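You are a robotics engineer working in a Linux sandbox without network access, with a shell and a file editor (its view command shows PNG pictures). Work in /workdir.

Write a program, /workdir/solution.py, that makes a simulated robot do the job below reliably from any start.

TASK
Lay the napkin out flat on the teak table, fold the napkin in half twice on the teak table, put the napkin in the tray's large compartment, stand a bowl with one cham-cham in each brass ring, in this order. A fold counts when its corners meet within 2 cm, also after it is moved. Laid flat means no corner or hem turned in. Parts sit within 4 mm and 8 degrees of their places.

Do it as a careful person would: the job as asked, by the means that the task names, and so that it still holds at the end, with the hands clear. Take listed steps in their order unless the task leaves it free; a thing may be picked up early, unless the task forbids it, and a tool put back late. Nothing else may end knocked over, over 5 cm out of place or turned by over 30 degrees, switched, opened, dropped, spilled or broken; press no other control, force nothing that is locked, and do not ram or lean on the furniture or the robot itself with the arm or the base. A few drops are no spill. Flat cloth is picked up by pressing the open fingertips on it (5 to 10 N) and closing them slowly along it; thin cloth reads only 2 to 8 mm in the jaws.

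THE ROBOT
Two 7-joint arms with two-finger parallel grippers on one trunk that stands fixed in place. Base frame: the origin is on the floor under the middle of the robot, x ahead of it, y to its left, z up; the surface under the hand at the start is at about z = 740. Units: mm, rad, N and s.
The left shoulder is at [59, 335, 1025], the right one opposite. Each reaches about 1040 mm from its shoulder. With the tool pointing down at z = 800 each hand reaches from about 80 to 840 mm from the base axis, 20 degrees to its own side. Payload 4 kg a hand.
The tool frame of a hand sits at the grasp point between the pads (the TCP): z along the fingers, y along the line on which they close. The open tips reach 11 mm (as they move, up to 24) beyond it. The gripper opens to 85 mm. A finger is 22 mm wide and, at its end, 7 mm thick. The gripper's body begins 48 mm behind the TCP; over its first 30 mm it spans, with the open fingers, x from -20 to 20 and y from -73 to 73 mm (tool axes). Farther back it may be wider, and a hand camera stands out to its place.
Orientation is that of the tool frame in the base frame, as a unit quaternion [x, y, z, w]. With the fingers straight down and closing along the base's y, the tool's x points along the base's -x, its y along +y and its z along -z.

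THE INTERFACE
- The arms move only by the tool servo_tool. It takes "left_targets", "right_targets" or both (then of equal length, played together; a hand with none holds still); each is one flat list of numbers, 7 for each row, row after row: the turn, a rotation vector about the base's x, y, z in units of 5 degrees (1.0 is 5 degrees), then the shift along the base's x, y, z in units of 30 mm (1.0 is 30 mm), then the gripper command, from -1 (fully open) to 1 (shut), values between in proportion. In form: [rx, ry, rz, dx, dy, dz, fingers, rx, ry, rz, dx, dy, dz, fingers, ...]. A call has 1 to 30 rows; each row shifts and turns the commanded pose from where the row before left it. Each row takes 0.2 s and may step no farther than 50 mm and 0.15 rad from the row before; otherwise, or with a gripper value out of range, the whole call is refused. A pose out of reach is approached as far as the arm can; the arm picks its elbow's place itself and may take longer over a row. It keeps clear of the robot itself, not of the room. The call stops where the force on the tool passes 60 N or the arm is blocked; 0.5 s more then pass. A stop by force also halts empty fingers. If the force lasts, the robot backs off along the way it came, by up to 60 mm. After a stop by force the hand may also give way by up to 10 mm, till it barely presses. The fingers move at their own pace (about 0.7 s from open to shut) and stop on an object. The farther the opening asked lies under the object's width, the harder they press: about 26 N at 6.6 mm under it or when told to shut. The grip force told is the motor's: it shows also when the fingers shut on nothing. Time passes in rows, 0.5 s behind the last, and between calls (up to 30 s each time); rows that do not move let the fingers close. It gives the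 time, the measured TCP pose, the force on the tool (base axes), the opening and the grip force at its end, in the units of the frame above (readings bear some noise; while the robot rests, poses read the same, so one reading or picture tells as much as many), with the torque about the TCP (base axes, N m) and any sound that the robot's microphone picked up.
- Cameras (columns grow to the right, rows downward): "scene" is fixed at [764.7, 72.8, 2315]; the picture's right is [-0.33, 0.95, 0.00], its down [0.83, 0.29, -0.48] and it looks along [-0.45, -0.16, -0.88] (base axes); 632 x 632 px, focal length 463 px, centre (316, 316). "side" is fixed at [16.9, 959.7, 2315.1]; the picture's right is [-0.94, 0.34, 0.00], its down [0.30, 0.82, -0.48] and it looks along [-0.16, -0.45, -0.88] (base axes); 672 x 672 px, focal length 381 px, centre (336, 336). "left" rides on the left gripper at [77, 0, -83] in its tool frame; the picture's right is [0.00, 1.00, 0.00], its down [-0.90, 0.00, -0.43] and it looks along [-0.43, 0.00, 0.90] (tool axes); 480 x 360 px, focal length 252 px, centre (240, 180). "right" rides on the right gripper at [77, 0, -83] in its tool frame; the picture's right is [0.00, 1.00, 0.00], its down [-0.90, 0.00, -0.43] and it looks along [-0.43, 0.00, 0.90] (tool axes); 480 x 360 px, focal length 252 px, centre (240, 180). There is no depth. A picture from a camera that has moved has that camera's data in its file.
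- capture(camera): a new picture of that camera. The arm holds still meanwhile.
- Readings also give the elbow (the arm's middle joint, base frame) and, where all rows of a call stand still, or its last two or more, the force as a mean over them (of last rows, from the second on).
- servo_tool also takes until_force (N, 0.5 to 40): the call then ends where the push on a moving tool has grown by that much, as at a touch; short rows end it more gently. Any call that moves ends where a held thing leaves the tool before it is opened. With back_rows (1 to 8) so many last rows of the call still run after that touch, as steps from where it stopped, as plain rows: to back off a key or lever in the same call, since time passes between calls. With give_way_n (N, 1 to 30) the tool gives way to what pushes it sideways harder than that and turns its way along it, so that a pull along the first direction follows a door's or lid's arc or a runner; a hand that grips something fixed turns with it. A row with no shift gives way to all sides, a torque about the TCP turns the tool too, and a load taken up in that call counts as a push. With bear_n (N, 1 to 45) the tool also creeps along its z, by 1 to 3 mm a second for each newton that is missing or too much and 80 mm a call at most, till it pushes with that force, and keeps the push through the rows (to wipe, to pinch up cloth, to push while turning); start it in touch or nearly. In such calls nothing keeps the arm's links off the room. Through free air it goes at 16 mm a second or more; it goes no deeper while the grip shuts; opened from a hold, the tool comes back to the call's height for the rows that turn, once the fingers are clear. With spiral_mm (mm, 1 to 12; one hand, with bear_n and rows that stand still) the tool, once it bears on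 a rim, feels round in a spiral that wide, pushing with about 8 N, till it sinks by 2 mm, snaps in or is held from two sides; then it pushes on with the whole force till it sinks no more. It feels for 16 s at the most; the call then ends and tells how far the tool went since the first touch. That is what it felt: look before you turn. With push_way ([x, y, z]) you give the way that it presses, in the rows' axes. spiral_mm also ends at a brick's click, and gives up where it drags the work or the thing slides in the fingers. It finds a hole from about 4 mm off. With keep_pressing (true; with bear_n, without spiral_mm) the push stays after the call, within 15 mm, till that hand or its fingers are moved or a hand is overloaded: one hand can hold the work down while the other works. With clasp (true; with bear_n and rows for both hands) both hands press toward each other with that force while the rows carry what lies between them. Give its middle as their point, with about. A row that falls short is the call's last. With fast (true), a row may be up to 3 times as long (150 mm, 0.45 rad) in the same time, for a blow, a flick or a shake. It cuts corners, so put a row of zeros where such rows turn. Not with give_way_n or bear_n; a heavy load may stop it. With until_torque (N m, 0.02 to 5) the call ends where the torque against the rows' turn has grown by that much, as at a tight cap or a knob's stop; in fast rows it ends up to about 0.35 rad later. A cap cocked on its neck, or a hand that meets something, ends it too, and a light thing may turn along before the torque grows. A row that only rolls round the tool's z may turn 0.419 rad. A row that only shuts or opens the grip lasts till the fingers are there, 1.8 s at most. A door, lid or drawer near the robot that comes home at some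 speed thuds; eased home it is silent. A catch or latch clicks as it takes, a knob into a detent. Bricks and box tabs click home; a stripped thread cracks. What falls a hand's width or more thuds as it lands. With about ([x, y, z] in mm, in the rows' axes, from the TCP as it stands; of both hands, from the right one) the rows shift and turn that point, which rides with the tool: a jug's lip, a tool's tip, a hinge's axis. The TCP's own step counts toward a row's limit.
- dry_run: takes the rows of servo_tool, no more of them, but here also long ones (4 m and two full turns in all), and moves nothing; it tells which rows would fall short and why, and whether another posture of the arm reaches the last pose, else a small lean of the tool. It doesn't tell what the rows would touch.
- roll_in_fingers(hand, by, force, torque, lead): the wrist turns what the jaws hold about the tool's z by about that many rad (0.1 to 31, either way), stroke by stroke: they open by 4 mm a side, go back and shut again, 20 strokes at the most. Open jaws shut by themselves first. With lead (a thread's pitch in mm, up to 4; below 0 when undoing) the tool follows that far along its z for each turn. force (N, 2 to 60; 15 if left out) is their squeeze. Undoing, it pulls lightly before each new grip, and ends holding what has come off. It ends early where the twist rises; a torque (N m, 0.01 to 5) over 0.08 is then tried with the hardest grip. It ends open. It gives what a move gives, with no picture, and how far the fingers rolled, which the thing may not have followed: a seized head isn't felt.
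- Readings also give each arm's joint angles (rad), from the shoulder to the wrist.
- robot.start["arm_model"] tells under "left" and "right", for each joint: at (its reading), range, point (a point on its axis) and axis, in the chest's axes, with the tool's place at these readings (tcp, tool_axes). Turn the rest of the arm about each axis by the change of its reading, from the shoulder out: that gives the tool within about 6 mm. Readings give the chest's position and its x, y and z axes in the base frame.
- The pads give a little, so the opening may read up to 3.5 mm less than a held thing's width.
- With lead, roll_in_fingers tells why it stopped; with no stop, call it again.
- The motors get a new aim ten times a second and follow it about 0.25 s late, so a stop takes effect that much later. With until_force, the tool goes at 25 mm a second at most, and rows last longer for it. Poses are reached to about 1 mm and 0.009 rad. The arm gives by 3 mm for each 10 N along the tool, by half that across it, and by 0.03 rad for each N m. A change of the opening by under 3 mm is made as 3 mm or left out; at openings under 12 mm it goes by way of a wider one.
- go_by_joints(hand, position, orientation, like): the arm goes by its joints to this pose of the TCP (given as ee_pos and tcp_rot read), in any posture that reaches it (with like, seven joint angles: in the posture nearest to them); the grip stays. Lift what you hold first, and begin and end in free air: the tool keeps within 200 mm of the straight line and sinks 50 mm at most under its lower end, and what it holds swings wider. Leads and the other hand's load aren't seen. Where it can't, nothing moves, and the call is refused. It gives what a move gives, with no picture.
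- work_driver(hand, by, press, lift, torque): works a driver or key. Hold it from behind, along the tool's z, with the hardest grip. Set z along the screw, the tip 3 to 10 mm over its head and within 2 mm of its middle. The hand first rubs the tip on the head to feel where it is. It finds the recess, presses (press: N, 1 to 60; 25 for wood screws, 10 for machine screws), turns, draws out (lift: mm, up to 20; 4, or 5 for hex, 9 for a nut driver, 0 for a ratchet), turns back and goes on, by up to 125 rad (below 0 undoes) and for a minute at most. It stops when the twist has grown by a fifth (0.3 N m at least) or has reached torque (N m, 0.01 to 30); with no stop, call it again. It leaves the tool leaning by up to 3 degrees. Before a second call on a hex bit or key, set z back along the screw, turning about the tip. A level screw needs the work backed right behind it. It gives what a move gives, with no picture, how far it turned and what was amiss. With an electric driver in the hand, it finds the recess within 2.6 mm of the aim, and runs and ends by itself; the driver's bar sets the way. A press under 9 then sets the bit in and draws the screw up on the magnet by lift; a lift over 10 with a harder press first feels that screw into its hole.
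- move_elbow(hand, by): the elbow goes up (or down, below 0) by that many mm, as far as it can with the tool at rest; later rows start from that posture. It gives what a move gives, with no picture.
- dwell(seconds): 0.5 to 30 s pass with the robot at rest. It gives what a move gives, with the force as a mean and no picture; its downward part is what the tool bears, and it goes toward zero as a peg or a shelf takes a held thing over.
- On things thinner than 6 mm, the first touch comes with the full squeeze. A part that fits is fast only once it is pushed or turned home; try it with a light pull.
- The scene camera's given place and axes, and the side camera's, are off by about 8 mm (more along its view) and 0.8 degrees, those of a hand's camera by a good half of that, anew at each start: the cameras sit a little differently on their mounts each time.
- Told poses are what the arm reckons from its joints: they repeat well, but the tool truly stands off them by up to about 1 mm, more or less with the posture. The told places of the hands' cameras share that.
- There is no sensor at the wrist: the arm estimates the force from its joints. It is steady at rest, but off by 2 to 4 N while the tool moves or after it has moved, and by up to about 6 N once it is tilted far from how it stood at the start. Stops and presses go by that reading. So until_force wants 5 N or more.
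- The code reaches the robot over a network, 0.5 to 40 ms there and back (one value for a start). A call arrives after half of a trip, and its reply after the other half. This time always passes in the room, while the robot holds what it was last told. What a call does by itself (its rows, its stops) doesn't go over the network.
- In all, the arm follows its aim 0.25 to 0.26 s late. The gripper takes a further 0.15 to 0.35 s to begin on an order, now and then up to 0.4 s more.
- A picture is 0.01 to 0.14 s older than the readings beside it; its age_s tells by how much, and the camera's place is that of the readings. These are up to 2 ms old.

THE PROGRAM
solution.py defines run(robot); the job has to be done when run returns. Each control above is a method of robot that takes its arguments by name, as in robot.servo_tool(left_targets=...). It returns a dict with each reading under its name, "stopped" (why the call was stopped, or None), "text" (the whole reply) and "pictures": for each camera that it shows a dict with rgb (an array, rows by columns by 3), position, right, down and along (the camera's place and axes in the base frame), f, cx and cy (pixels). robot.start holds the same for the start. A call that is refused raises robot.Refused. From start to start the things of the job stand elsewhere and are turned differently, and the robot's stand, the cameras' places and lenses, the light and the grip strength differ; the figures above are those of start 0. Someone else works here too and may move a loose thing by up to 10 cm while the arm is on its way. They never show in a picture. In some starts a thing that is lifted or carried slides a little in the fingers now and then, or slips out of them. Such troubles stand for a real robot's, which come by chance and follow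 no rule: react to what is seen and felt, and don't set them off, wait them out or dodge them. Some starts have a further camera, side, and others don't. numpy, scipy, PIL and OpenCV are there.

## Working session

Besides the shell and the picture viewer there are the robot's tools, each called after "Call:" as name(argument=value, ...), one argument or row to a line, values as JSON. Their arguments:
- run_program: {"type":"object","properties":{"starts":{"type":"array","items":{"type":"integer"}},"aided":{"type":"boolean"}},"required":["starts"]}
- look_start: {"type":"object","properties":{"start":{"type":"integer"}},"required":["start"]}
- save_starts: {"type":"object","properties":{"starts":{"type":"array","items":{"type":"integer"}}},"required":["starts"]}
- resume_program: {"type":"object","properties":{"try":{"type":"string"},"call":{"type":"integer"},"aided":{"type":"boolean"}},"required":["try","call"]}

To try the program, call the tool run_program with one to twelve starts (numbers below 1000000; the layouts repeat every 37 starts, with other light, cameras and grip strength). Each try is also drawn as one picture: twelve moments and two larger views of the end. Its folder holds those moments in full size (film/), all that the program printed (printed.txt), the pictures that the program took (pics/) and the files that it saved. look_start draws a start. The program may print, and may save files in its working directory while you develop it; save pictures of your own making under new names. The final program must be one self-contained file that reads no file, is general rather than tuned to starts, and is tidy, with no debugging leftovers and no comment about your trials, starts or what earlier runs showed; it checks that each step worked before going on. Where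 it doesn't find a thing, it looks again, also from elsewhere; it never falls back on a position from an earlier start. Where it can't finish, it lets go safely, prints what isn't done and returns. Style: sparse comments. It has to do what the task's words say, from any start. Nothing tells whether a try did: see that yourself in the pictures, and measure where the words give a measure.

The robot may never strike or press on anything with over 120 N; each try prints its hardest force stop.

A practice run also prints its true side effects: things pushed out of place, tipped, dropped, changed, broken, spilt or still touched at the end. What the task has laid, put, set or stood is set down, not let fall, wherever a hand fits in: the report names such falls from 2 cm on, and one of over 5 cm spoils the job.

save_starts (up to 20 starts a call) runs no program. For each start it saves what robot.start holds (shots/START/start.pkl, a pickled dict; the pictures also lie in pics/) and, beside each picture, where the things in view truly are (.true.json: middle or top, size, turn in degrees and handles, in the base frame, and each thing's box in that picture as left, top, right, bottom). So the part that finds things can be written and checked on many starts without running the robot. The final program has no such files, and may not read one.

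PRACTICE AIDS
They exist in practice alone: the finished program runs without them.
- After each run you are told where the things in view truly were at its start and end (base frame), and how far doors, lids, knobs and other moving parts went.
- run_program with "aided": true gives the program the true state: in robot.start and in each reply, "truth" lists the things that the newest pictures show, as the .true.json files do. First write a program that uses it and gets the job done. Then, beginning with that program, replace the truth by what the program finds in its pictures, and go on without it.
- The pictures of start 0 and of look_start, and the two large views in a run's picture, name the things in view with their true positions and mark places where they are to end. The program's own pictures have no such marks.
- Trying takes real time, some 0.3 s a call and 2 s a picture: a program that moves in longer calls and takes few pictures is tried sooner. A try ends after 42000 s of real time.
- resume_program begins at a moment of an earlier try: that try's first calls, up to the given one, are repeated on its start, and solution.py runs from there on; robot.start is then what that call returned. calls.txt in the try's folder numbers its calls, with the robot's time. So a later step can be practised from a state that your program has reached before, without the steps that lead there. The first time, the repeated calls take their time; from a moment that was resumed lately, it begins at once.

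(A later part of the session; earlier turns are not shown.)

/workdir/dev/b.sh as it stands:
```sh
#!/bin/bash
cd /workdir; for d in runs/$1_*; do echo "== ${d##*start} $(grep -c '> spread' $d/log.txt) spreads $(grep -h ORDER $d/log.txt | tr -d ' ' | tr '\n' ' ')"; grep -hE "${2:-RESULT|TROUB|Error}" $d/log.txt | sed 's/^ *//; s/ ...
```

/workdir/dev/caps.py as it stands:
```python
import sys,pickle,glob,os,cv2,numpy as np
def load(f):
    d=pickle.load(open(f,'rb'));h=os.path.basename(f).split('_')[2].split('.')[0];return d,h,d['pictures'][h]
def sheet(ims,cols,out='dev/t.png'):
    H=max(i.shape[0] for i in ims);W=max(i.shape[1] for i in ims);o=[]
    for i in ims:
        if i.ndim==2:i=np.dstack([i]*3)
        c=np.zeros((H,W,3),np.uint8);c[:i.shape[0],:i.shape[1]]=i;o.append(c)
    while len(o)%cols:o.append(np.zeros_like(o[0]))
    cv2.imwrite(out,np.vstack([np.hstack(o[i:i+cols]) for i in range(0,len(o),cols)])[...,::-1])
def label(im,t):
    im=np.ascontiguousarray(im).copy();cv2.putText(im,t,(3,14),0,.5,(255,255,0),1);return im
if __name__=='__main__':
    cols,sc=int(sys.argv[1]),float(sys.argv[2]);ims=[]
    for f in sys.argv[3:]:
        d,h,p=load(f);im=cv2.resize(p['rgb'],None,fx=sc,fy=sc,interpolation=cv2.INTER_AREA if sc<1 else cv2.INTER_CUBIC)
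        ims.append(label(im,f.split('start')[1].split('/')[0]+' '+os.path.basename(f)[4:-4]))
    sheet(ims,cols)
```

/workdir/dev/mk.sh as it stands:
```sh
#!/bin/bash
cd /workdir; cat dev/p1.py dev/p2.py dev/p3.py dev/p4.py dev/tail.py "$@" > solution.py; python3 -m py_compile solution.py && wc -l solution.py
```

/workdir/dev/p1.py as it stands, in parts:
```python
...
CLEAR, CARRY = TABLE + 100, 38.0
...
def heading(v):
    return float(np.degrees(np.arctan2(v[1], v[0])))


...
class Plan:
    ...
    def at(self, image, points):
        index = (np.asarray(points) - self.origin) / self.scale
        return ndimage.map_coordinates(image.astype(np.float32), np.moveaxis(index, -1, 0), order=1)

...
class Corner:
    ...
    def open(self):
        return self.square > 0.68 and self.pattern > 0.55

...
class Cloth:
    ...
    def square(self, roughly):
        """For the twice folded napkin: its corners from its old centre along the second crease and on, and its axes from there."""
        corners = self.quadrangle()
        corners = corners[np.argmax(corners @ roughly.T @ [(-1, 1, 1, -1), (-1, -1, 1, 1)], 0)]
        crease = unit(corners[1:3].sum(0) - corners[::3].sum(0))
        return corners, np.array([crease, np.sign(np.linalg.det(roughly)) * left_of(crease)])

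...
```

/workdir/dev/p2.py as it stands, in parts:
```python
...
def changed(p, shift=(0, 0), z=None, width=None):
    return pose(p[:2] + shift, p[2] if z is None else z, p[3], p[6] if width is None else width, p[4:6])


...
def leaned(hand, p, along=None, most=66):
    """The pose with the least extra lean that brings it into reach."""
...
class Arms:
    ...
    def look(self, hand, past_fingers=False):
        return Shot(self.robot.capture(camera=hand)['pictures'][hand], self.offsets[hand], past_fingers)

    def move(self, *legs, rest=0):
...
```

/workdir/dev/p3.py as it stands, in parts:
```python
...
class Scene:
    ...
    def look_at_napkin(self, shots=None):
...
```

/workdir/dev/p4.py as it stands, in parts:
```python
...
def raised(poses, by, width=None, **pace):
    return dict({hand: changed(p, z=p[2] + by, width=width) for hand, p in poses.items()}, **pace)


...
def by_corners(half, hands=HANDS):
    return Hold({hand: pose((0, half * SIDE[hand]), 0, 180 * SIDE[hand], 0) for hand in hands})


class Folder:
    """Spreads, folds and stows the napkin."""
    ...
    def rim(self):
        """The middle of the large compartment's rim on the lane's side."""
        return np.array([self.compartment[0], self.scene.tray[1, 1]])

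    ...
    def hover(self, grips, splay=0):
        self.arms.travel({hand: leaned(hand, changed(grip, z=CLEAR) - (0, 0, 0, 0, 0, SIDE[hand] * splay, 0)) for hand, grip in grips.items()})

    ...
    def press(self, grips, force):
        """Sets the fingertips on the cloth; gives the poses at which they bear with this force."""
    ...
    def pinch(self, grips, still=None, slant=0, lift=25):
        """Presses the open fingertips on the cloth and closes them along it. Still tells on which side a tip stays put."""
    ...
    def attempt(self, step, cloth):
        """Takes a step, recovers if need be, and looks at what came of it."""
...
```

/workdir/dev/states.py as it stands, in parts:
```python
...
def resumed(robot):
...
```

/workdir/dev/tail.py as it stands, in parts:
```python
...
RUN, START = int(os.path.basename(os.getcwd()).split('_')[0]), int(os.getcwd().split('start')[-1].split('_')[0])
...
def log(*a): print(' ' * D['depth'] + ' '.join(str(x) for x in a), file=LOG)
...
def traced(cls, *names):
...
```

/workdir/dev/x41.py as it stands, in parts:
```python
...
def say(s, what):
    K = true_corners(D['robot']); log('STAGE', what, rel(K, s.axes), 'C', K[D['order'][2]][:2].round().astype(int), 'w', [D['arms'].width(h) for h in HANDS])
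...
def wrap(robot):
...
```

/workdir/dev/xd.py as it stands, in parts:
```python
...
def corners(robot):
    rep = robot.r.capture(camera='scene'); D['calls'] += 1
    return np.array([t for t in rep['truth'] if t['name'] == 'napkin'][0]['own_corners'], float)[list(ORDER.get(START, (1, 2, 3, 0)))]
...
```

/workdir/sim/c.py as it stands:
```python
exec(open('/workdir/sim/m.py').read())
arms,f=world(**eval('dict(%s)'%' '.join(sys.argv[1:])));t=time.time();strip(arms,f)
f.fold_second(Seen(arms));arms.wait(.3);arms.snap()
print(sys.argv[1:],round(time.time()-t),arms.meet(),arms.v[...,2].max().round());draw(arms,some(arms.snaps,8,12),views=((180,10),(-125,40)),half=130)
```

```bash
cd /workdir; cat dev/c.py; for s in 1001 1005 1012 1020 999 1002; do echo == $s; grep -hE "STAGE (aim|placed|freed|ploughed)|RESULT (strip|second)" runs/115_start$s/log.txt | sed 's/^ *//; s/RESULT //; s/STAGE /  /; s/  */ /g; s/\[ /[/g' | cut -c1-130; python3 - <<E
import pickle,glob
for f in sorted(glob.glob('runs/115_start$s/cloth_*.pkl')): print(f[-6:-4], pickle.load(open(f,'rb'))['after'], end=' | ')
print()
E
done
```

```text
import sys,pickle,cv2,numpy as np
sys.path.insert(0,'/workdir/dev')
from caps import sheet,label
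# c.py cols size half files...
cols,size,h=map(int,sys.argv[1:4]);ims=[]
for f in sys.argv[4:]:
    d=pickle.load(open(f,'rb'))
    im=d['rgb'].astype('f');im=np.ascontiguousarray((255*np.clip(im/np.percentile(im,99),0,1)**.9).astype('u1'))
    lo,hi=d['outline'].min(0),d['outline'].max(0);c=(lo+hi)/2-d['origin'];k=size/(2*h)
    im=cv2.warpAffine(im,np.array([[k,0,size/2-k*c[1]],[0,k,size/2-k*c[0]]]),(size,size),flags=cv2.INTER_CUBIC)
    px=lambda p:tuple(int(round(v)) for v in ((np.array(p[:2])-d['origin']-c)*k+size/2)[::-1])
    if d['truth']:
        for i,p in enumerate(d['truth'][0]['own_corners']): cv2.circle(im,px(p),3,[(255,0,0),(0,200,0),(0,0,255),(255,0,255)][i],-1)
    ims.append(label(im,f.split('start')[1][:3]+' '+f[-6:-4]+' '+d['after'][:14]))
sheet(ims,cols)
== 1001
strip u 1 B-A [4 9 1] C-D [0 12 2] len 316 313 rect [162 324] skew 0 C [651. -143. 745.]
 aim [-1. 0.] 0.1 max 147 A [-2 -145] B [4 -136] D [0 -10] z [30 60 5 2] C [647 -143] w [2.7, 3.0]
 placed max 114 A [-4 -114] B [2 -89] D [0 -11] z [5 14 5 3] C [647 -143] w [2.7, 3.0]
 freed max 108 A [0 -108] B [5 -82] D [1 -10] z [5 5 6 3] C [647 -144] w [29.6, 30.4]
 ploughed max 81 A [5 -79] B [-2 -57] D [0 -10] z [23 10 5 2] C [647 -148] w [85.1, 85.1]
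 ploughed max 47 A [10 -22] B [-11 -45] D [0 -11] z [28 13 3 1] C [646 -149] w [84.7, 85.1]
 ploughed max 48 A [10 -13] B [-14 -45] D [0 -11] z [3 11 3 1] C [645 -149] w [85.1, 85.1]
second max 48 A [10 -13] B [-13 -45] D [0 -11] z [3 11 3 1] short [3 10] rect [165 167] v 1 Av 155
01  | 02 pull_apart | 03 spread-90 1 | 04 open_ear | 05 spread0 1 left | 06 fold_first | 07 fold_second | 08 fold_second | 09 align | 10 smooth | 11 smooth | 12 stow | 13 smooth | 14 smooth | 15 smooth | 
== 1005
strip u -1 B-A [-2 5 9] C-D [17 19 0] len 312 298 rect [162 323] skew -1 C [690. -232. 741.]
 aim [-3. -3.] 0.1 max 147 A [-5 -127] B [-2 -129] D [-17 -19] z [70 71 1 1] C [687 -233] w [2.6, 2.3]
 placed max 87 A [-2 -82] B [1 -84] D [-17 -19] z [22 23 1 1] C [687 -233] w [2.6, 2.3]
 freed max 84 A [1 -74] B [-2 -82] D [-17 -19] z [14 21 1 1] C [687 -233] w [30.0, 29.7]
 ploughed max 68 A [6 -67] B [-1 -52] D [-16 -20] z [11 32 1 1] C [688 -231] w [85.1, 85.1]
 ploughed max 72 A [6 -71] B [-4 -46] D [-16 -20] z [13 35 1 1] C [687 -232] w [84.8, 85.1]
 ploughed max 41 A [5 -35] B [3 -5] D [-16 -20] z [21 4 1 0] C [686 -233] w [84.8, 85.1]
second max 41 A [5 -35] B [3 -5] D [-16 -20] z [21 4 1 0] short [0 22] rect [164 168] v 0 Av 146
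01  | 02 pull_apart | 03 spread0 1 | 04 spread0 1 | 05 open_ear | 06 spread0 1 left | 07 open_ear | 08 spread-90 1 | 09 spread0 1 | 10 open_ear | 11 spread0 -1 | 12 open_ear | 13 open_ear | 14 spread0 1 | 15 fold_first | 16 fold_second | 17 fold_second | 18 align | 19 smooth | 20 stow | 21 stow | 
== 1012
strip u -1 B-A [23 14 0] C-D [6 15 0] len 316 315 rect [167 326] skew 1 C [734. 222. 741.]
 aim [-1. -2.] 0.4 max 213 A [-101 -188] B [-19 -143] D [-5 -13] z [5 50 1 1] C [725 220] w [4.3, 2.0]
 placed max 192 A [-100 -162] B [-18 -98] D [-5 -12] z [22 4 1 1] C [724 220] w [5.0, 2.0]
 freed max 195 A [-98 -169] B [-17 -96] D [-5 -12] z [8 10 1 1] C [724 220] w [30.0, 30.0]
 ploughed max 158 A [-95 -126] B [-21 -66] D [-4 -13] z [5 12 1 1] C [728 226] w [85.1, 85.1]
 ploughed max 154 A [-100 -117] B [-8 2] D [-3 -13] z [4 1 1 1] C [727 228] w [85.1, 85.1]
 ploughed max 151 A [-103 -111] B [-6 1] D [-4 -12] z [4 2 1 1] C [725 228] w [85.1, 85.1]
second max 151 A [-99 -114] B [-6 1] D [-4 -12] z [4 2 1 1] short [13 0] rect [161 163] v -2 Av 168
01  | 02 pull_apart | 03 spread0 1 | 04 fold_first | 05 fold_second | 06 fold_second | 07 align | 08 stow | 09 stow | 
== 1020
strip u -1 B-A [2 -10 1] C-D [1 -11 -1] len 314 315 rect [162 328] skew 1 C [631. -321. 741.]
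 aim [-0. 4.] 1.5 max 148 A [4 -129] B [7 -125] D [-1 11] z [49 55 1 2] C [627 -321] w [3.2, 8.8]
 placed max 93 A [0 -82] B [3 -82] D [-1 11] z [4 6 1 2] C [628 -320] w [3.2, 9.2]
 freed max 110 A [0 -95] B [1 -99] D [-1 11] z [6 11 1 2] C [628 -320] w [30.0, 30.0]
 ploughed max 41 A [-4 -30] B [-6 9] D [-4 11] z [6 9 2 1] C [625 -322] w [85.2, 85.2]
 ploughed max 42 A [-2 -31] B [-5 9] D [-4 11] z [6 9 2 1] C [624 -328] w [85.2, 85.2]
 ploughed max 46 A [-2 -35] B [-5 9] D [-4 11] z [5 9 2 1] C [625 -327] w [85.2, 85.2]
second max 46 A [-3 -35] B [-5 9] D [-4 11] z [5 9 2 1] short [2 25] rect [161 161] v 1 Av 136
01  | 02 pull_apart | 03 spread-90 1 | 04 open_ear | 05 spread0 1 right | 06 fold_first | 07 fold_second | 08 fold_second | 09 align | 10 stow | 11 stow | 
== 999
strip u -1 B-A [-5 7 14] C-D [6 9 1] len 314 312 rect [163 322] skew 0 C [688. -131. 742.]
 aim [-6. -5.] -1.7 max 146 A [-12 -139] B [-11 -129] D [-6 -9] z [44 63 2 1] C [683 -133] w [4.7, 9.6]
 placed max 104 A [-1 -104] B [-2 -88] D [-5 -9] z [6 12 2 1] C [683 -129] w [4.7, 9.6]
 freed max 103 A [0 -103] B [4 -98] D [-5 -9] z [7 13 2 1] C [683 -129] w [30.1, 30.1]
 ploughed max 44 A [3 -42] B [3 -3] D [-4 -9] z [15 3 1 1] C [684 -127] w [85.2, 85.2]
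 ploughed max 38 A [7 -37] B [3 -3] D [-4 -9] z [7 3 1 1] C [682 -127] w [85.2, 85.2]
 ploughed max 38 A [8 -37] B [3 -3] D [-5 -10] z [7 4 1 1] C [682 -127] w [85.2, 85.2]
second max 38 A [8 -37] B [3 -3] D [-5 -10] z [7 4 1 1] short [0 29] rect [164 169] v 0 Av 134
01  | 02 pull_apart | 03 spread0 1 | 04 fold_first | 05 fold_second | 06 fold_second | 07 align | 08 smooth | 09 stow | 10 stow | 
== 1002
strip u -1 B-A [-1 5 4] C-D [6 -1 0] len 305 311 rect [159 326] skew 0 C [622. -80. 751.]
 aim [2. -0.] -0.6 max 138 A [-4 -121] B [-7 -128] D [-6 1] z [58 61 11 11] C [620 -80] w [3.1, 3.5]
 placed max 79 A [-5 -71] B [-6 -78] D [-7 1] z [11 13 11 11] C [620 -81] w [3.9, 3.9]
 freed max 64 A [-5 -63] B [-3 -62] D [-6 1] z [10 14 11 11] C [619 -78] w [29.6, 29.6]
 ploughed max 56 A [-2 -56] B [-4 -49] D [-6 0] z [7 13 13 11] C [618 -79] w [85.0, 85.0]
 ploughed max 16 A [-1 -12] B [-5 4] D [-4 1] z [18 18 11 10] C [618 -82] w [85.0, 85.0]
 ploughed max 12 A [-2 -5] B [-3 7] D [-3 1] z [16 17 9 9] C [619 -83] w [85.0, 84.6]
second max 12 A [-1 -5] B [-4 7] D [-3 1] z [16 17 9 9] short [0 9] rect [160 167] v -6 Av 158
01  | 02 pull_apart | 03 spread! | 04 spread-90 -1 | 05 spread90 1 | 06 open_ear | 07 pull_apart | 08 open_ear | 09 spread90 1 | 10 open_ear | 11 spread0 1 left | 12 open_ear | 13 spread0 1 | 14 spread0 1 | 15 spread-90 -1 | 16 open_ear | 17 spread0 1 right | 18 fold_first | 19 fold_second | 20 fold_second | 21 align | 22 stow | 23 smooth | 24 smooth | 25 smooth | 26 smooth | 27 smooth | 28 smooth | 29 smooth | 
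```

```bash
cd /workdir; r=runs/115_start; python3 dev/c.py 4 380 115 ${r}1001/cloth_07.pkl ${r}1001/cloth_09.pkl ${r}1012/cloth_05.pkl ${r}1012/cloth_07.pkl ${r}1020/cloth_07.pkl ${r}1020/cloth_09.pkl ${r}1005/cloth_16.pkl ${r}1005/cloth_20.pkl ${r}1009/cloth_07.pkl ${r}1009/cloth_09.pkl ${r}1002/cloth_21.pkl ${r}1002/cloth_22.pkl
```

```text
(no output)
```

View /workdir/dev/t.png

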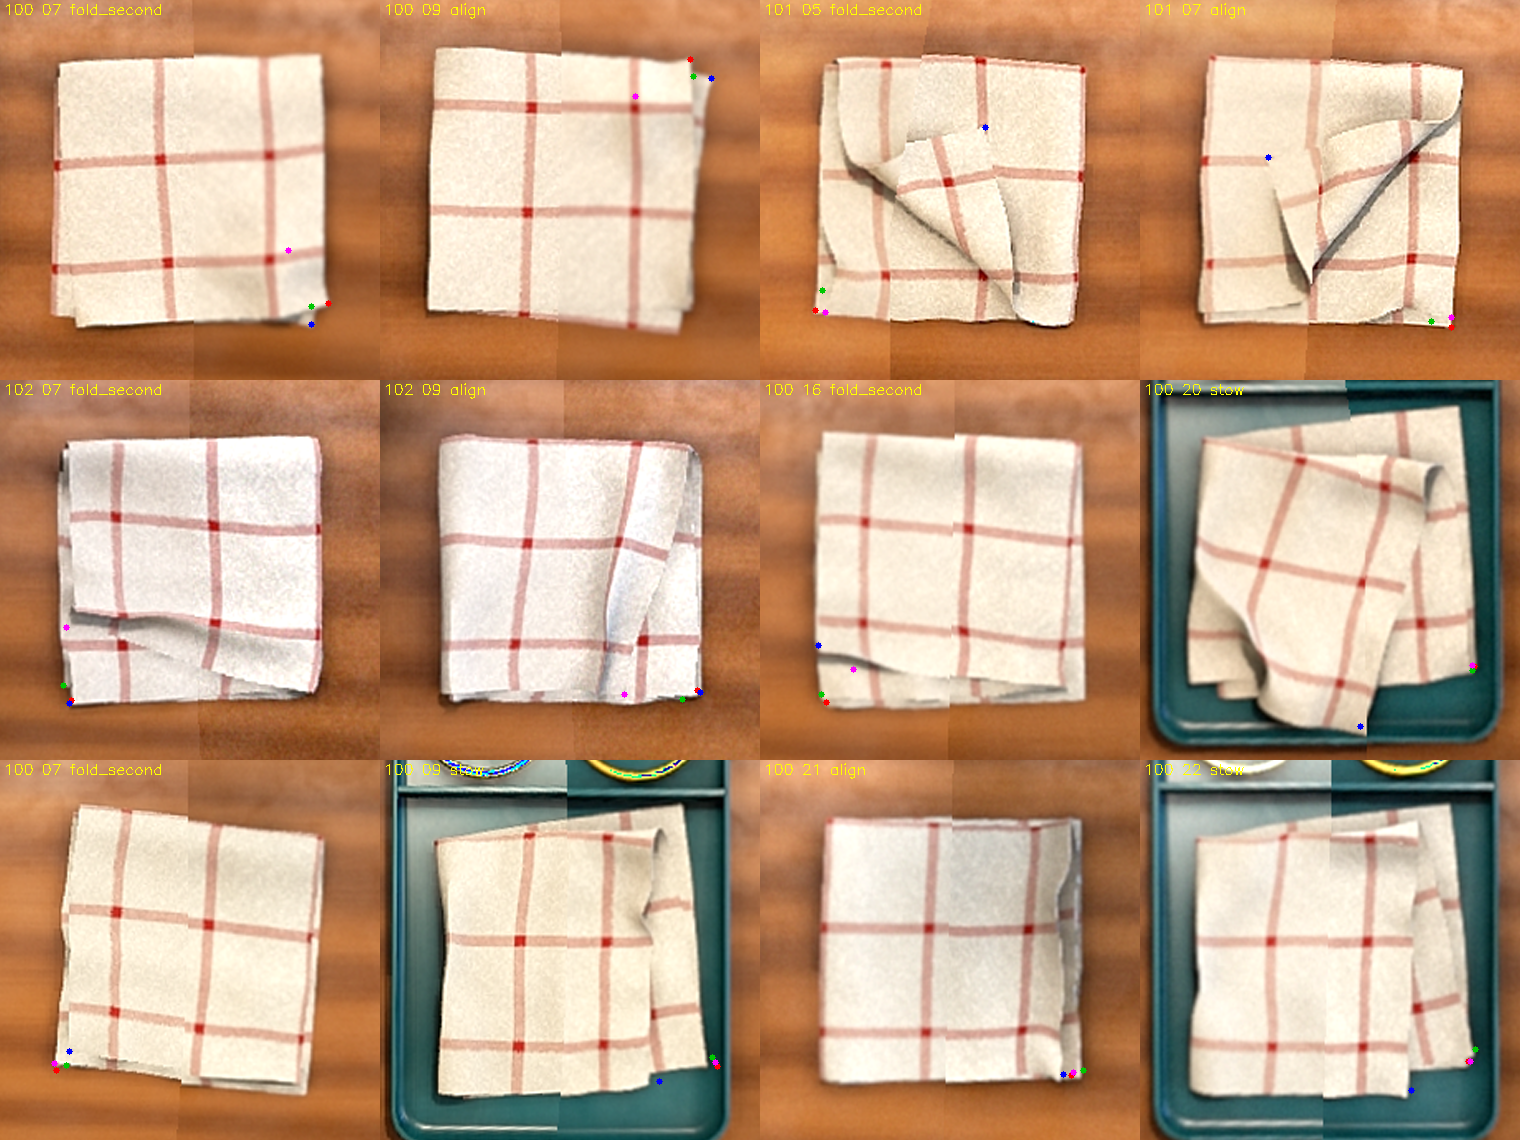

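```bash
cd /workdir; cat > dev/f2.py <<'E'
import sys,re,glob
for d in sorted(sum((glob.glob(f'/workdir/runs/{r}_*') for r in sys.argv[1:]),[])):
    try: L=open(d+'/log.txt').read().splitlines()
    except: continue
    g=lambda s,k:[int(x) for x in re.search(k+r' \[\s*(-?\d+)\s+(-?\d+)',s).groups()]
    z=lambda s:[int(x) for x in re.search(r' z \[(.*?)\]',s).group(1).split()][:2]
    out=''
    for l in L:
        if 'RESULT strip' in l: u=int(re.search(r'u (-?\d)',l).group(1)); out='%s u%2d BA %-9s CD %-9s'%(d.split('start')[1],u,g(l,'B-A'),g(l,'C-D'))
        elif 'STAGE aim' in l:
            w=eval(re.search(r'w (\[.*\])',l).group(1)); out+=' wK %4.1f wO %4.1f'%((w[0],w[1]) if u>0 else (w[1],w[0]))
        elif 'STAGE freed' in l or 'STAGE ploughed' in l: out+=' %4d/%4d'%(g(l,'A')[1],g(l,'B')[1])
        elif 'RESULT second' in l: print(out,'A',g(l,'A'),'B',g(l,'B'),'D',g(l,'D'),z(l),re.search(r'max (\d+)',l).group(1))
E
python3 dev/f2.py 109 111 114 115
```

```text
888 u-1 BA [4, 9]    CD [6, 8]    wK  3.5 wO  3.5  -83/ -84  -16/  -9  -16/ -10 A [9, -15] B [12, -9] D [-5, -9] [4, 3] 18
889 u 1 BA [5, 9]    CD [16, 7]   wK  2.8 wO  2.8  -99/-103  -65/ -57  -15/  -1 A [1, -15] B [5, -1] D [-20, -4] [18, 12] 30
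890 u 1 BA [7, 5]    CD [2, 4]    wK  3.1 wO  2.8  -45/ -14   -7/   5   -7/   4 A [13, -5] B [16, 6] D [-1, -4] [8, 3] 21
892 u-1 BA [3, 7]    CD [4, 10]   wK  2.7 wO  2.7  -94/ -97  -72/ -12  -26/ -12 A [10, -25] B [6, -12] D [-3, -10] [2, 4] 27
894 u-1 BA [3, 4]    CD [6, 6]    wK  3.2 wO  3.2  -86/ -83  -12/  -6  -12/  -7 A [13, -10] B [13, -5] D [-6, -9] [9, 1] 20
898 u 1 BA [5, 10]   CD [0, 8]    wK  3.1 wO  3.7  -95/ -98  -32/ -25  -32/ -10 A [6, -32] B [7, -11] D [2, -7] [7, 19] 34
899 u-1 BA [1, 7]    CD [4, 9]    wK  3.2 wO  4.0  -99/-104  -27/  -3  -16/  -3 A [12, -16] B [11, -3] D [-4, -11] [4, 4] 20
902 u-1 BA [0, 6]    CD [8, 7]    wK  2.8 wO  2.8  -73/ -65  -13/  -2  -12/  -3 A [11, -11] B [12, -2] D [-7, -8] [14, 2] 23
903 u-1 BA [7, 6]    CD [5, 8]    wK  3.6 wO  5.0  -96/ -95  -24/ -13  -15/ -13 A [6, -14] B [7, -12] D [-4, -9] [11, 9] 19
912 u-1 BA [3, 6]    CD [0, 4]    wK  2.7 wO  4.1 -116/ -99  -78/ -38  -34/ -36 A [11, -35] B [15, -38] D [2, -10] [18, 6] 41
926 u 1 BA [2, 7]    CD [4, 10]   wK  2.8 wO  2.4  -77/ -62  -22/ -10  -16/  -9  -16/  -7 A [-8, -16] B [-9, -7] D [-2, -12] [9, 14] 19
928 u-1 BA [-3, 2]   CD [3, 3]    wK  3.6 wO  6.4  -95/ -95  -43/ -30   20/  20   20/  21 A [-15, 21] B [-12, 22] D [-1, -7] [13, 13] 33
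930 u 1 BA [4, 14]   CD [7, 9]    wK  4.0 wO  3.2  -78/ -60   -8/ -54   -4/ -50   -4/ -50 A [-7, -3] B [-34, -47] D [-6, -10] [5, 8] 59
932 u-1 BA [0, 6]    CD [8, 7]    wK  3.3 wO  3.3  -92/ -87   -7/   1   -8/   1   -7/   2 A [-5, -7] B [-10, 2] D [-8, -7] [7, 2] 11
934 u 1 BA [1, 6]    CD [7, 4]    wK  3.6 wO  3.2  -44/ -43   22/  27   22/  27   21/  27 A [-15, 21] B [-14, 27] D [-6, -4] [10, 1] 32
937 u 1 BA [5, 5]    CD [2, 7]    wK  3.3 wO  2.6  -59/ -59  -41/ -35  -44/  25   22/  26 A [-18, 22] B [-17, 26] D [-2, -7] [4, 4] 36
938 u-1 BA [5, 10]   CD [3, 13]   wK  4.0 wO  2.9 -110/ -94  -85/ -45  -69/  23    2/  25 A [-16, 2] B [-1, 25] D [-7, -9] [24, 4] 35
948 u-1 BA [2, 6]    CD [5, 9]    wK  3.7 wO  3.1  -87/ -71    6/   7    5/   7    5/   7 A [-11, 5] B [-10, 7] D [-5, -8] [4, 3] 16
952 u-1 BA [-1, 3]   CD [7, 7]    wK  2.8 wO  3.2  -74/ -52  -68/   8   -1/   9    5/   7 A [-9, 5] B [-8, 7] D [-5, -8] [2, 1] 15
963 u 1 BA [1, 2]    CD [7, 5]    wK  2.8 wO  3.1  -76/ -76  -32/ -22  -29/ -21   10/  34 A [-3, 10] B [-4, 34] D [-10, -6] [17, 1] 41
964 u 1 BA [3, 9]    CD [15, 17]  wK  3.3 wO  2.6  -73/ -72  -65/ -51   -9/  -4   -6/  -2 A [-4, -6] B [4, -2] D [-16, -15] [15, 17] 28
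968 u 1 BA [-7, 13]  CD [-4, 8]   wK  2.9 wO  3.1  -66/ -59  -44/  -2   -4/   0   -3/   1 A [3, -3] B [-4, 1] D [4, -8] [9, 2] 12
969 u-1 BA [5, 11]   CD [6, 8]    wK  3.2 wO  3.5  -90/ -82  -54/   3  -13/   2   -5/   2 A [2, -5] B [-1, 2] D [-5, -9] [2, 2] 11
972 u-1 BA [1, 7]    CD [5, 6]    wK  3.1 wO  2.7  -89/ -74    9/  11   14/  15   15/  16 A [-5, 15] B [-9, 16] D [-5, -5] [12, 12] 24
972 u-1 BA [-3, -17] CD [36, -13] wK  2.7 wO  3.7  -66/ -68    7/   5    0/  27    1/  26 A [2, 1] B [-2, 26] D [-38, 8] [18, 1] 44
975 u-1 BA [22, 14]  CD [5, 14]   wK  2.8 wO  2.8 -102/ -83  -79/ -51  -88/  12    8/  13 A [-26, 9] B [-12, 13] D [-4, -11] [3, 5] 29
975 u-1 BA [9, 6]    CD [-7, -5]  wK  3.2 wO  3.2  -58/ -49  -52/ -46    1/  10    4/   9 A [5, 4] B [11, 8] D [6, 5] [17, 3] 16
977 u-1 BA [7, 9]    CD [4, 10]   wK  3.5 wO  2.9  -96/ -92  -15/   0  -13/  -1  -13/  -1 A [-2, -13] B [-2, -1] D [-4, -11] [5, 8] 14
982 u-1 BA [-1, 1]   CD [14, 5]   wK  3.2 wO  4.1  -83/ -91  -44/ -37  -35/  24   15/  25 A [-5, 15] B [-5, 25] D [-12, -4] [3, 5] 31
982 u-1 BA [2, 14]   CD [-2, 1]   wK  2.9 wO  4.3  -89/ -74   14/  14   15/  14   16/  15 A [-1, 16] B [1, 15] D [3, -2] [3, 3] 19
983 u-1 BA [-2, 4]   CD [16, 8]   wK  3.9 wO  2.8  -68/ -48  -26/   0   18/  20   17/  20 A [-5, 18] B [-1, 20] D [-18, -11] [19, 1] 36
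984 u 1 BA [13, 20]  CD [-21, 30] wK  3.3 wO  3.3  -79/ -82  -20/ -16  -21/ -16  -21/ -14 A [16, -20] B [19, -12] D [27, -32] [13, 19] 42
985 u-1 BA [-1, 5]   CD [0, 0]    wK  3.2 wO  9.2  -72/ -58   -9/   7  -10/   8  -10/   9 A [10, -10] B [-9, 9] D [-2, -1] [12, 5] 28
992 u-1 BA [-3, 8]   CD [6, 12]   wK  3.2 wO  4.0  -73/ -67  -51/   4  -49/   3   -5/   4 A [-3, -5] B [1, 4] D [-5, -11] [18, 5] 18
1001 u 1 BA [4, 9]    CD [0, 12]   wK  2.7 wO  3.0 -108/ -82  -79/ -57  -22/ -45  -13/ -45 A [10, -13] B [-13, -45] D [0, -11] [3, 11] 48
1002 u-1 BA [-1, 5]   CD [6, -1]   wK  3.5 wO  3.1  -63/ -62  -56/ -49  -12/   4   -5/   7 A [-1, -5] B [-4, 7] D [-3, 1] [16, 17] 12
1005 u-1 BA [-2, 5]   CD [17, 19]  wK  2.3 wO  2.6  -74/ -82  -67/ -52  -71/ -46  -35/  -5 A [5, -35] B [3, -5] D [-16, -20] [21, 4] 41
1009 u-1 BA [7, 5]    CD [4, 7]    wK  2.8 wO  3.1  -99/ -89  -77/ -59  -83/  -4  -11/  -4 A [-6, -12] B [2, -4] D [-6, -4] [5, 6] 14
1010 u 1 BA [5, 8]    CD [2, 5]    wK  3.6 wO  2.7  -75/ -73  -12/  -8  -12/  -7  -13/  -6 A [7, -13] B [8, -6] D [-1, -6] [13, 11] 19
1012 u-1 BA [23, 14]  CD [6, 15]   wK  2.0 wO  4.3 -169/ -96 -126/ -66 -117/   2 -111/   1 A [-99, -114] B [-6, 1] D [-4, -12] [4, 2] 151
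1019 u-1 BA [0, 1]    CD [6, 6]    wK  2.8 wO  2.8  -80/ -65  -18/  -1  -17/  -1  -14/  -1 A [1, -14] B [-1, -1] D [-11, -3] [14, 3] 21
1020 u-1 BA [2, -10]  CD [1, -11]  wK  8.8 wO  3.2  -95/ -99  -30/   9  -31/   9  -35/   9 A [-3, -35] B [-5, 9] D [-4, 11] [5, 9] 46
1022 u-1 BA [4, 6]    CD [1, 10]   wK  2.6 wO  3.3  -95/ -81  -64/ -61  -14/  -1  -11/  -1 A [4, -11] B [3, -1] D [-2, -9] [3, 2] 12
1023 u 1 BA [2, 1]    CD [6, -3]   wK  3.6 wO 10.4  -99/ -83   -3/   2   -3/   2   -3/   2 A [-1, -3] B [0, 2] D [-6, 2] [9, 3] 10
1031 u-1 BA [-2, 6]   CD [7, 7]    wK  3.6 wO  4.4 -101/ -85  -66/  -1  -10/  -1   -9/  -1 A [-1, -9] B [0, -1] D [-7, -7] [4, 4] 10
999 u-1 BA [-5, 7]   CD [6, 9]    wK  9.6 wO  4.7 -103/ -98  -42/  -3  -37/  -3  -37/  -3 A [8, -37] B [3, -3] D [-5, -10] [7, 4] 38
```

```bash
cd /workdir; cp dev/p4.py dev/p4_115.py; cp dev/p1.py dev/p1_115.py
python3 dev/emb.py runs/115_start1009/state_126_stow.pkl; sed -n 124,128p runs/115_start1009/calls.txt | cut -c1-120
cat > dev/x50.py <<'E'
VARIANTS = [(-8, 4.5, 42, 10), (10, 4.5, 42, 10), (10, 0, 42, 10), (10, 4.5, 60, 18)]
def stow(self, cloth):
    off, lean, width, inset = VARIANTS[(RUN - 116) % len(VARIANTS)]; log('VAR', off, lean, width, inset)
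    corners, (crease, across) = cloth.square(self.axes)
    grip = self.grip('right', corners[:2].mean(0) + off * crease + inset * across, heading(across) - 270, width, lean * across)
    pin = self.grip('left', corners[2:].mean(0) + 22 * crease - 25 * across, heading(across) + 180, 70, -12 * across)
    self.hover({'right': grip, 'left': pin})
    grip = self.inset('right', grip, inset * across)
    pinned = self.press({'left': pin}, 8)
    self.pinch({'right': grip}, {'right': across})
    with contextlib.suppress(Trouble):
        self.arms.move(raised(pinned, 30))
    self.arms.move(raised(pinned, 60), {'left': leaned('left', changed(pin, 120 * across, CLEAR))})
    say(self, 'unpinned'); self.arms.look('right')
    self.scene.napkin, self.axes = self.compartment, np.diag([np.sign(crease[0]), 1])
    hold, end = by_corners(0, ['right']), self.compartment - (-off, 72) @ self.axes
    self.arms.move(hold.at((end[0], self.rim[1]), 42, step=12)); say(self, 'at rim'); self.arms.look('right')
    self.arms.move(hold.at(end + (0, 40), 36, step=16)); say(self, 'over')
    self.arms.move(hold.at(end, 14, step=10)); say(self, 'dragged'); self.arms.look('right')
    self.arms.move(hold.at(end + (0, 8), 8, step=4)); say(self, 'back 8')
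    end = end + (0, 16)
    self.arms.move(hold.at(end, 8, step=4)); say(self, 'back 16'); self.arms.look('right')
    self.arms.move(dict(hold.at(end, 10, 24), rows=2), {}, {}, hold.at(end - (0, 8), 22, 24, step=8),
                   hold.at(end - (0, 22), 28, 24, step=8), hold.at(end - (0, 22), 70, 24))
Folder.stow = stow; traced(Folder, 'stow')
def trial(robot):
    scene, folder = resumed(robot)
    wrap(robot)
    cloth = scene.look_at_napkin()
    folder.attempt(folder.stow, cloth)
E
dev/mk.sh dev/states.py dev/x41.py dev/x50.py
```

```text
124 225.9 s servo_tool
125 225.9 s capture
126 225.9 s capture
127 232.6 s servo_tool
128 232.6 s capture
1796 solution.py
```

Call:
resume_program(
  try="115_start1009",
  call=126,
  aided=true,
)

```text
start 1009: the program ran to its end; ended at 262 s after 35 calls; force stops 0; side effects: none; picture: runs/116_start1009/film.png
truly, at the start (base frame, mm): napkin middle [405.0, -20.0, 762.0], its own corners [[484.0, -97.0, 741.0], [465.0, 8.0, 741.0], [429.0, 71.0, 746.0], [280.0, -63.0, 741.0]], 28% lying open; teak table top [533.0, -42.0, 740.0], turned 90.0 degrees; tray's large compartment top [484.0, -350.0, 744.0], turned 90.0 degrees; steel katori bowl middle [297.0, 330.0, 754.0], turned 173.0 degrees; coconut cham-cham middle [468.0, 271.0, 755.0], turned -164.0 degrees; steel katori bowl middle [323.0, 212.0, 754.0], turned -163.0 degrees; coconut cham-cham middle [484.0, 219.0, 755.0], turned -164.0 degrees; sweets plate middle [476.0, 245.0, 748.0], turned 106.0 degrees; teal tray middle [433.0, -350.0, 749.0], turned -90.0 degrees; chrome bezel middle [565.0, 522.0, 743.0], turned -90.0 degrees; large brass crown middle [455.0, 555.0, 747.0], turned -90.0 degrees; stove knob middle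 [655.0, 525.0, 751.0], turned -55.0 degrees
truly, at the end (base frame, mm): napkin middle [479.0, -335.0, 747.0], its own corners [[548.0, -248.0, 746.0], [543.0, -251.0, 745.0], [542.0, -276.0, 748.0], [536.0, -252.0, 750.0]], 27% lying open; teak table top [533.0, -42.0, 740.0], turned 90.0 degrees; tray's large compartment top [484.0, -350.0, 744.0], turned 90.0 degrees; steel katori bowl middle [297.0, 330.0, 754.0], turned 173.0 degrees; coconut cham-cham middle [468.0, 271.0, 755.0], turned -164.0 degrees; steel katori bowl middle [323.0, 212.0, 754.0], turned -163.0 degrees; coconut cham-cham middle [484.0, 219.0, 755.0], turned -164.0 degrees; teal tray middle [433.0, -350.0, 749.0], turned -90.0 degrees
```

Call:
resume_program(
  try="115_start1009",
  call=126,
  aided=true,
)

```text
start 1009: the program ran to its end; ended at 263 s after 35 calls; force stops 0; side effects: none; picture: runs/117_start1009/film.png
truly, at the start (base frame, mm): napkin middle [405.0, -20.0, 762.0], its own corners [[484.0, -97.0, 741.0], [465.0, 8.0, 741.0], [429.0, 71.0, 746.0], [280.0, -63.0, 741.0]], 28% lying open; teak table top [533.0, -42.0, 740.0], turned 90.0 degrees; tray's large compartment top [484.0, -350.0, 744.0], turned 90.0 degrees; steel katori bowl middle [297.0, 330.0, 754.0], turned 173.0 degrees; coconut cham-cham middle [468.0, 271.0, 755.0], turned -164.0 degrees; steel katori bowl middle [323.0, 212.0, 754.0], turned -163.0 degrees; coconut cham-cham middle [484.0, 219.0, 755.0], turned -164.0 degrees; sweets plate middle [476.0, 245.0, 748.0], turned 106.0 degrees; teal tray middle [433.0, -350.0, 749.0], turned -90.0 degrees; chrome bezel middle [565.0, 522.0, 743.0], turned -90.0 degrees; large brass crown middle [455.0, 555.0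, 747.0], turned -90.0 degrees; stove knob middle [655.0, 525.0, 751.0], turned -55.0 degrees
truly, at the end (base frame, mm): napkin middle [483.0, -334.0, 747.0], its own corners [[551.0, -249.0, 746.0], [546.0, -251.0, 745.0], [559.0, -284.0, 747.0], [550.0, -250.0, 749.0]], 27% lying open; teak table top [533.0, -42.0, 740.0], turned 90.0 degrees; tray's large compartment top [484.0, -350.0, 744.0], turned 90.0 degrees; steel katori bowl middle [297.0, 330.0, 754.0], turned 173.0 degrees; coconut cham-cham middle [468.0, 271.0, 755.0], turned -164.0 degrees; steel katori bowl middle [323.0, 212.0, 754.0], turned -163.0 degrees; coconut cham-cham middle [484.0, 219.0, 755.0], turned -164.0 degrees; teal tray middle [433.0, -350.0, 749.0], turned -90.0 degrees
```

```bash
cd /workdir; for r in 116 117; do dev/b.sh $r "VAR|STAGE|RESULT|TROUB|Error" 20; done
```

```text
== 1009 0 spreads 
VAR -8 4.5 42 10
 stow held max 14 A [-8 -11] B [0 -3] D [-6 -3] z [2 4 1 0] C [553 -35] w [70.7, 1.8]
 unpinned max 13 A [-7 -11] B [1 -3] D [-5 -3] z [4 4 2 1] C [552 -33] w [70.3, 1.8]
 at rim max 24 A [-6 -23] B [-6 -4] D [-5 -3] z [4 5 2 1] C [546 -101] w [70.3, 1.8]
 over max 23 A [-4 -15] B [-11 -1] D [-5 0] z [13 30 30 27] C [543 -243] w [70.3, 1.8]
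 dragged max 29 A [-5 -29] B [-12 -5] D [-5 -2] z [8 10 6 5] C [544 -259] w [70.3, 1.8]
 back 8 max 28 A [-4 -28] B [-11 -4] D [-4 -2] z [8 9 6 5] C [545 -254] w [70.3, 1.8]
 back 16 max 29 A [-5 -28] B [-12 -4] D [-5 -2] z [8 10 6 5] C [548 -248] w [70.3, 1.8]
stow max 29 A [-7 -28] B [-12 -4] D [-5 -3] z [8 10 6 5] short [2 22] rect [157 173] v 91 Av 136 off [-3 12]
== 1009 0 spreads 
VAR 10 4.5 42 10
 stow held max 14 A [-8 -11] B [1 -3] D [-5 -3] z [2 4 1 0] C [553 -35] w [70.7, 1.8]
 unpinned max 14 A [-6 -12] B [1 -3] D [-5 -4] z [4 4 2 1] C [551 -30] w [70.3, 1.8]
 at rim max 31 A [5 -31] B [1 -3] D [-5 -3] z [4 4 2 1] C [550 -100] w [70.3, 1.8]
 over max 33 A [7 -28] B [-1 -1] D [-5 -2] z [8 25 24 21] C [556 -245] w [70.3, 1.8]
 dragged max 36 A [7 -35] B [-2 -1] D [-6 -2] z [7 9 6 5] C [554 -263] w [70.3, 1.8]
 back 8 max 36 A [7 -35] B [-2 -2] D [-6 -2] z [7 9 6 5] C [553 -257] w [70.3, 1.8]
 back 16 max 35 A [8 -34] B [-1 -1] D [-5 -2] z [7 9 6 5] C [551 -249] w [70.3, 1.8]
stow max 36 A [7 -35] B [-1 -1] D [-5 -2] z [7 9 6 5] short [0 31] rect [164 170] v 91 Av 132 off [1 13]
```

```bash
cd /workdir; ls runs/116_start1009/cap*; python3 - <<'E'
import pickle,glob,cv2,numpy as np
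ims=[]
for r in ('116','117'):
    for f in sorted(glob.glob(f'runs/{r}_start1009/cap_*right_*.pkl')):
        if 'stow' in f or 'inset' in f:
            d=pickle.load(open(f,'rb'));im=d['pictures']['right']['rgb'][130:360,90:390]
            ims.append(cv2.resize(im,(390,300),interpolation=cv2.INTER_CUBIC))
print(len(ims))
rows=[np.hstack(ims[k*5:k*5+4]) for k in range(2)]
cv2.imwrite('dev/t.png',np.vstack(rows)[...,::-1])
E
grep -A8 "> pinch" runs/116_start1009/log.txt | cut -c1-150
```

```text
runs/116_start1009/cap_000_left_look_at_napkin.pkl
runs/116_start1009/cap_001_right_look_at_napkin.pkl
runs/116_start1009/cap_002_right_inset.pkl
runs/116_start1009/cap_003_right_stow.pkl
runs/116_start1009/cap_004_right_stow.pkl
runs/116_start1009/cap_005_right_stow.pkl
runs/116_start1009/cap_006_right_stow.pkl
runs/116_start1009/cap_007_left_look_at_napkin.pkl
runs/116_start1009/cap_008_right_look_at_napkin.pkl
10
 > pinch {'right': array([ 468.6, -183.1,  743.6, -180.6,    0. ,    4.5,   42. ])} {'right': array([0., 1.])}
  #8 servo 237.1 r [ 468.1 -185.4  791.7] F[ 0.4 -0.6 -0.2] w41.3/0.0  
  #9 servo 238.7 r [ 469.2 -184.6  763.5] F[-0.9 -1.2  1.5] w41.3/0.1  
  #10 servo 240.9 r [ 469.1 -163.7  765.2] F[ 0.4 -2.   5.1] w1.8/41.6  
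  #11 servo 241.9 r [ 468.7 -163.5  770.7] F[-0.2 -0.6 -1. ] w1.8/41.9  
  #12 servo 242.8 r [ 469.  -163.3  788.7] F[ 0.8 -1.6 -0.2] w1.8/42.0  
 STAGE stow held max 14  A [ -8 -11] B [ 0 -3] D [-6 -3] z [2 4 1 0] C [553 -35] w [70.7, 1.8]
 #14 servo 243.5 l [496.2 -62.9 786.7] F[0.8 0.6 0.5] w70.3/0.1  
 #15 servo 244.8 l [497.4  58.5 856.3] F[ 0.7 -0.4  0. ] w70.3/0.1  
```

View /workdir/dev/t.png

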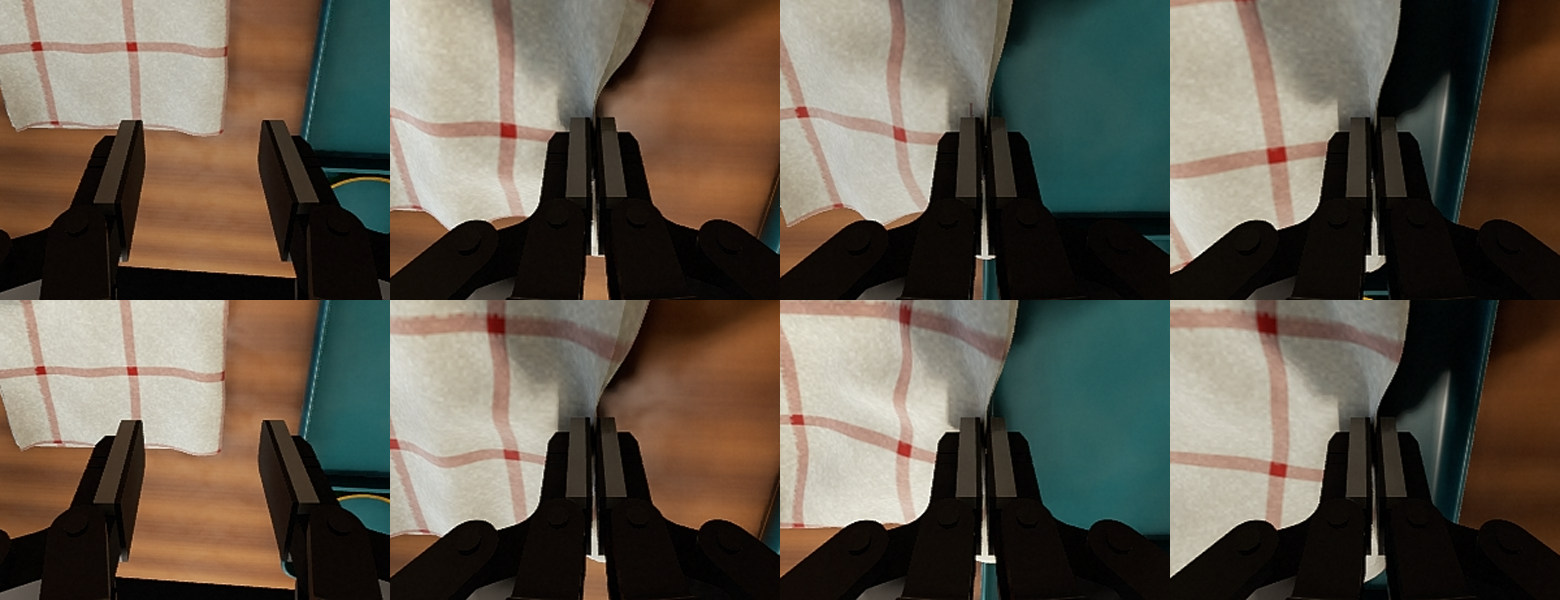

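```bash
cd /workdir; cat > dev/x50.py <<'E'
VARIANTS = [(0, 3, 62, 20), (0, 2.5, 78, 28)]
def stow(self, cloth):
    off, lean, width, inset = VARIANTS[(RUN - 118) % len(VARIANTS)]; log('VAR', off, lean, width, inset)
    corners, (crease, across) = cloth.square(self.axes)
    grip = self.grip('right', corners[:2].mean(0) + off * crease + inset * across, heading(across) - 270, width, lean * across)
    pin = self.grip('left', corners[2:].mean(0) + 22 * crease - 15 * across, heading(across) + 180, 70, -16 * across)
    self.hover({'right': grip, 'left': pin})
    grip = self.inset('right', grip, inset * across)
    pinned = self.press({'left': pin}, 8)
    self.pinch({'right': grip}, {'right': across})
    with contextlib.suppress(Trouble):
        self.arms.move(raised(pinned, 30))
    self.arms.move(raised(pinned, 60), {'left': leaned('left', changed(pin, 120 * across, CLEAR))})
    say(self, 'unpinned'); self.arms.look('right')
    self.scene.napkin, self.axes = self.compartment, np.diag([np.sign(crease[0]), 1])
    hold, end = by_corners(0, ['right']), self.compartment - (-off, 88 - inset - width / 2) @ self.axes
    self.arms.move(hold.at((end[0], self.rim[1]), 42, step=12)); say(self, 'at rim')
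    self.arms.move(hold.at(end + (0, 30), 36, step=16), hold.at(end, 12, step=10)); say(self, 'dragged'); self.arms.look('right')
    self.arms.move(dict(hold.at(end - (0, 25), 12, 50), rows=4), {}, {}); self.arms.look('right')
    self.arms.move(hold.at(end - (0, 25), 70, 50)); self.arms.look('right')
Folder.stow = stow; traced(Folder, 'stow')
def trial(robot):
    scene, folder = resumed(robot)
    wrap(robot)
    cloth = scene.look_at_napkin()
    folder.attempt(folder.stow, cloth)
E
cat > dev/sv.py <<'E'
import pickle,glob,cv2,numpy as np,sys
rows=[]
for r in sys.argv[1:]:
    ims=[]
    for f in sorted(glob.glob(f'/workdir/runs/{r}_*/cap_*right_stow.pkl'))[:4]:
        d=pickle.load(open(f,'rb'));ims.append(cv2.resize(d['pictures']['right']['rgb'][100:360,70:410],(340,260),interpolation=cv2.INTER_CUBIC))
    d=pickle.load(open(sorted(glob.glob(f'/workdir/runs/{r}_*/cloth_*.pkl'))[-1],'rb'))
    c=(d['outline'].mean(0)-d['origin']).astype(int);ims+=[np.zeros((260,340,3),'u1')]*(4-len(ims))
    ims.append(d['rgb'][c[0]-130:c[0]+130,c[1]-130:c[1]+130]);rows.append(np.hstack(ims))
cv2.imwrite('/workdir/dev/t.png',np.vstack(rows)[...,::-1])
E
dev/mk.sh dev/states.py dev/x41.py dev/x50.py
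```

```text
1792 solution.py
```

Call:
resume_program(
  try="115_start1009",
  call=126,
  aided=true,
)

```text
start 1009: the program ran to its end; ended at 264 s after 33 calls; force stops 0; side effects: none; picture: runs/118_start1009/film.png
truly, at the start (base frame, mm): napkin middle [405.0, -20.0, 762.0], its own corners [[484.0, -97.0, 741.0], [465.0, 8.0, 741.0], [429.0, 71.0, 746.0], [280.0, -63.0, 741.0]], 28% lying open; teak table top [533.0, -42.0, 740.0], turned 90.0 degrees; tray's large compartment top [484.0, -350.0, 744.0], turned 90.0 degrees; steel katori bowl middle [297.0, 330.0, 754.0], turned 173.0 degrees; coconut cham-cham middle [468.0, 271.0, 755.0], turned -164.0 degrees; steel katori bowl middle [323.0, 212.0, 754.0], turned -163.0 degrees; coconut cham-cham middle [484.0, 219.0, 755.0], turned -164.0 degrees; sweets plate middle [476.0, 245.0, 748.0], turned 106.0 degrees; teal tray middle [433.0, -350.0, 749.0], turned -90.0 degrees; chrome bezel middle [565.0, 522.0, 743.0], turned -90.0 degrees; large brass crown middle [455.0, 555.0, 747.0], turned -90.0 degrees; stove knob middle [655.0, 525.0, 751.0], turned -55.0 degrees
truly, at the end (base frame, mm): napkin middle [483.0, -342.0, 747.0], its own corners [[556.0, -264.0, 746.0], [550.0, -265.0, 745.0], [554.0, -283.0, 747.0], [555.0, -266.0, 748.0]], 25% lying open; teak table top [533.0, -42.0, 740.0], turned 90.0 degrees; tray's large compartment top [484.0, -350.0, 744.0], turned 90.0 degrees; steel katori bowl middle [297.0, 330.0, 754.0], turned 173.0 degrees; coconut cham-cham middle [468.0, 271.0, 755.0], turned -164.0 degrees; steel katori bowl middle [323.0, 212.0, 754.0], turned -163.0 degrees; coconut cham-cham middle [484.0, 219.0, 755.0], turned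 -164.0 degrees; teal tray middle [433.0, -350.0, 749.0], turned -90.0 degrees
```

Call:
resume_program(
  try="115_start1009",
  call=126,
  aided=true,
)

```text
start 1009: the program ran to its end; ended at 264 s after 33 calls; force stops 0; side effects: none; picture: runs/119_start1009/film.png
truly, at the start (base frame, mm): napkin middle [405.0, -20.0, 762.0], its own corners [[484.0, -97.0, 741.0], [465.0, 8.0, 741.0], [429.0, 71.0, 746.0], [280.0, -63.0, 741.0]], 28% lying open; teak table top [533.0, -42.0, 740.0], turned 90.0 degrees; tray's large compartment top [484.0, -350.0, 744.0], turned 90.0 degrees; steel katori bowl middle [297.0, 330.0, 754.0], turned 173.0 degrees; coconut cham-cham middle [468.0, 271.0, 755.0], turned -164.0 degrees; steel katori bowl middle [323.0, 212.0, 754.0], turned -163.0 degrees; coconut cham-cham middle [484.0, 219.0, 755.0], turned -164.0 degrees; sweets plate middle [476.0, 245.0, 748.0], turned 106.0 degrees; teal tray middle [433.0, -350.0, 749.0], turned -90.0 degrees; chrome bezel middle [565.0, 522.0, 743.0], turned -90.0 degrees; large brass crown middle [455.0, 555.0, 747.0], turned -90.0 degrees; stove knob middle [655.0, 525.0, 751.0], turned -55.0 degrees
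truly, at the end (base frame, mm): napkin middle [487.0, -337.0, 748.0], its own corners [[560.0, -253.0, 746.0], [555.0, -253.0, 745.0], [564.0, -290.0, 747.0], [564.0, -271.0, 749.0]], 27% lying open; teak table top [533.0, -42.0, 740.0], turned 90.0 degrees; tray's large compartment top [484.0, -350.0, 744.0], turned 90.0 degrees; steel katori bowl middle [297.0, 330.0, 754.0], turned 173.0 degrees; coconut cham-cham middle [468.0, 271.0, 755.0], turned -164.0 degrees; steel katori bowl middle [323.0, 212.0, 754.0], turned -163.0 degrees; coconut cham-cham middle [484.0, 219.0, 755.0], turned -164.0 degrees; teal tray middle [433.0, -350.0, 749.0], turned -90.0 degrees
```

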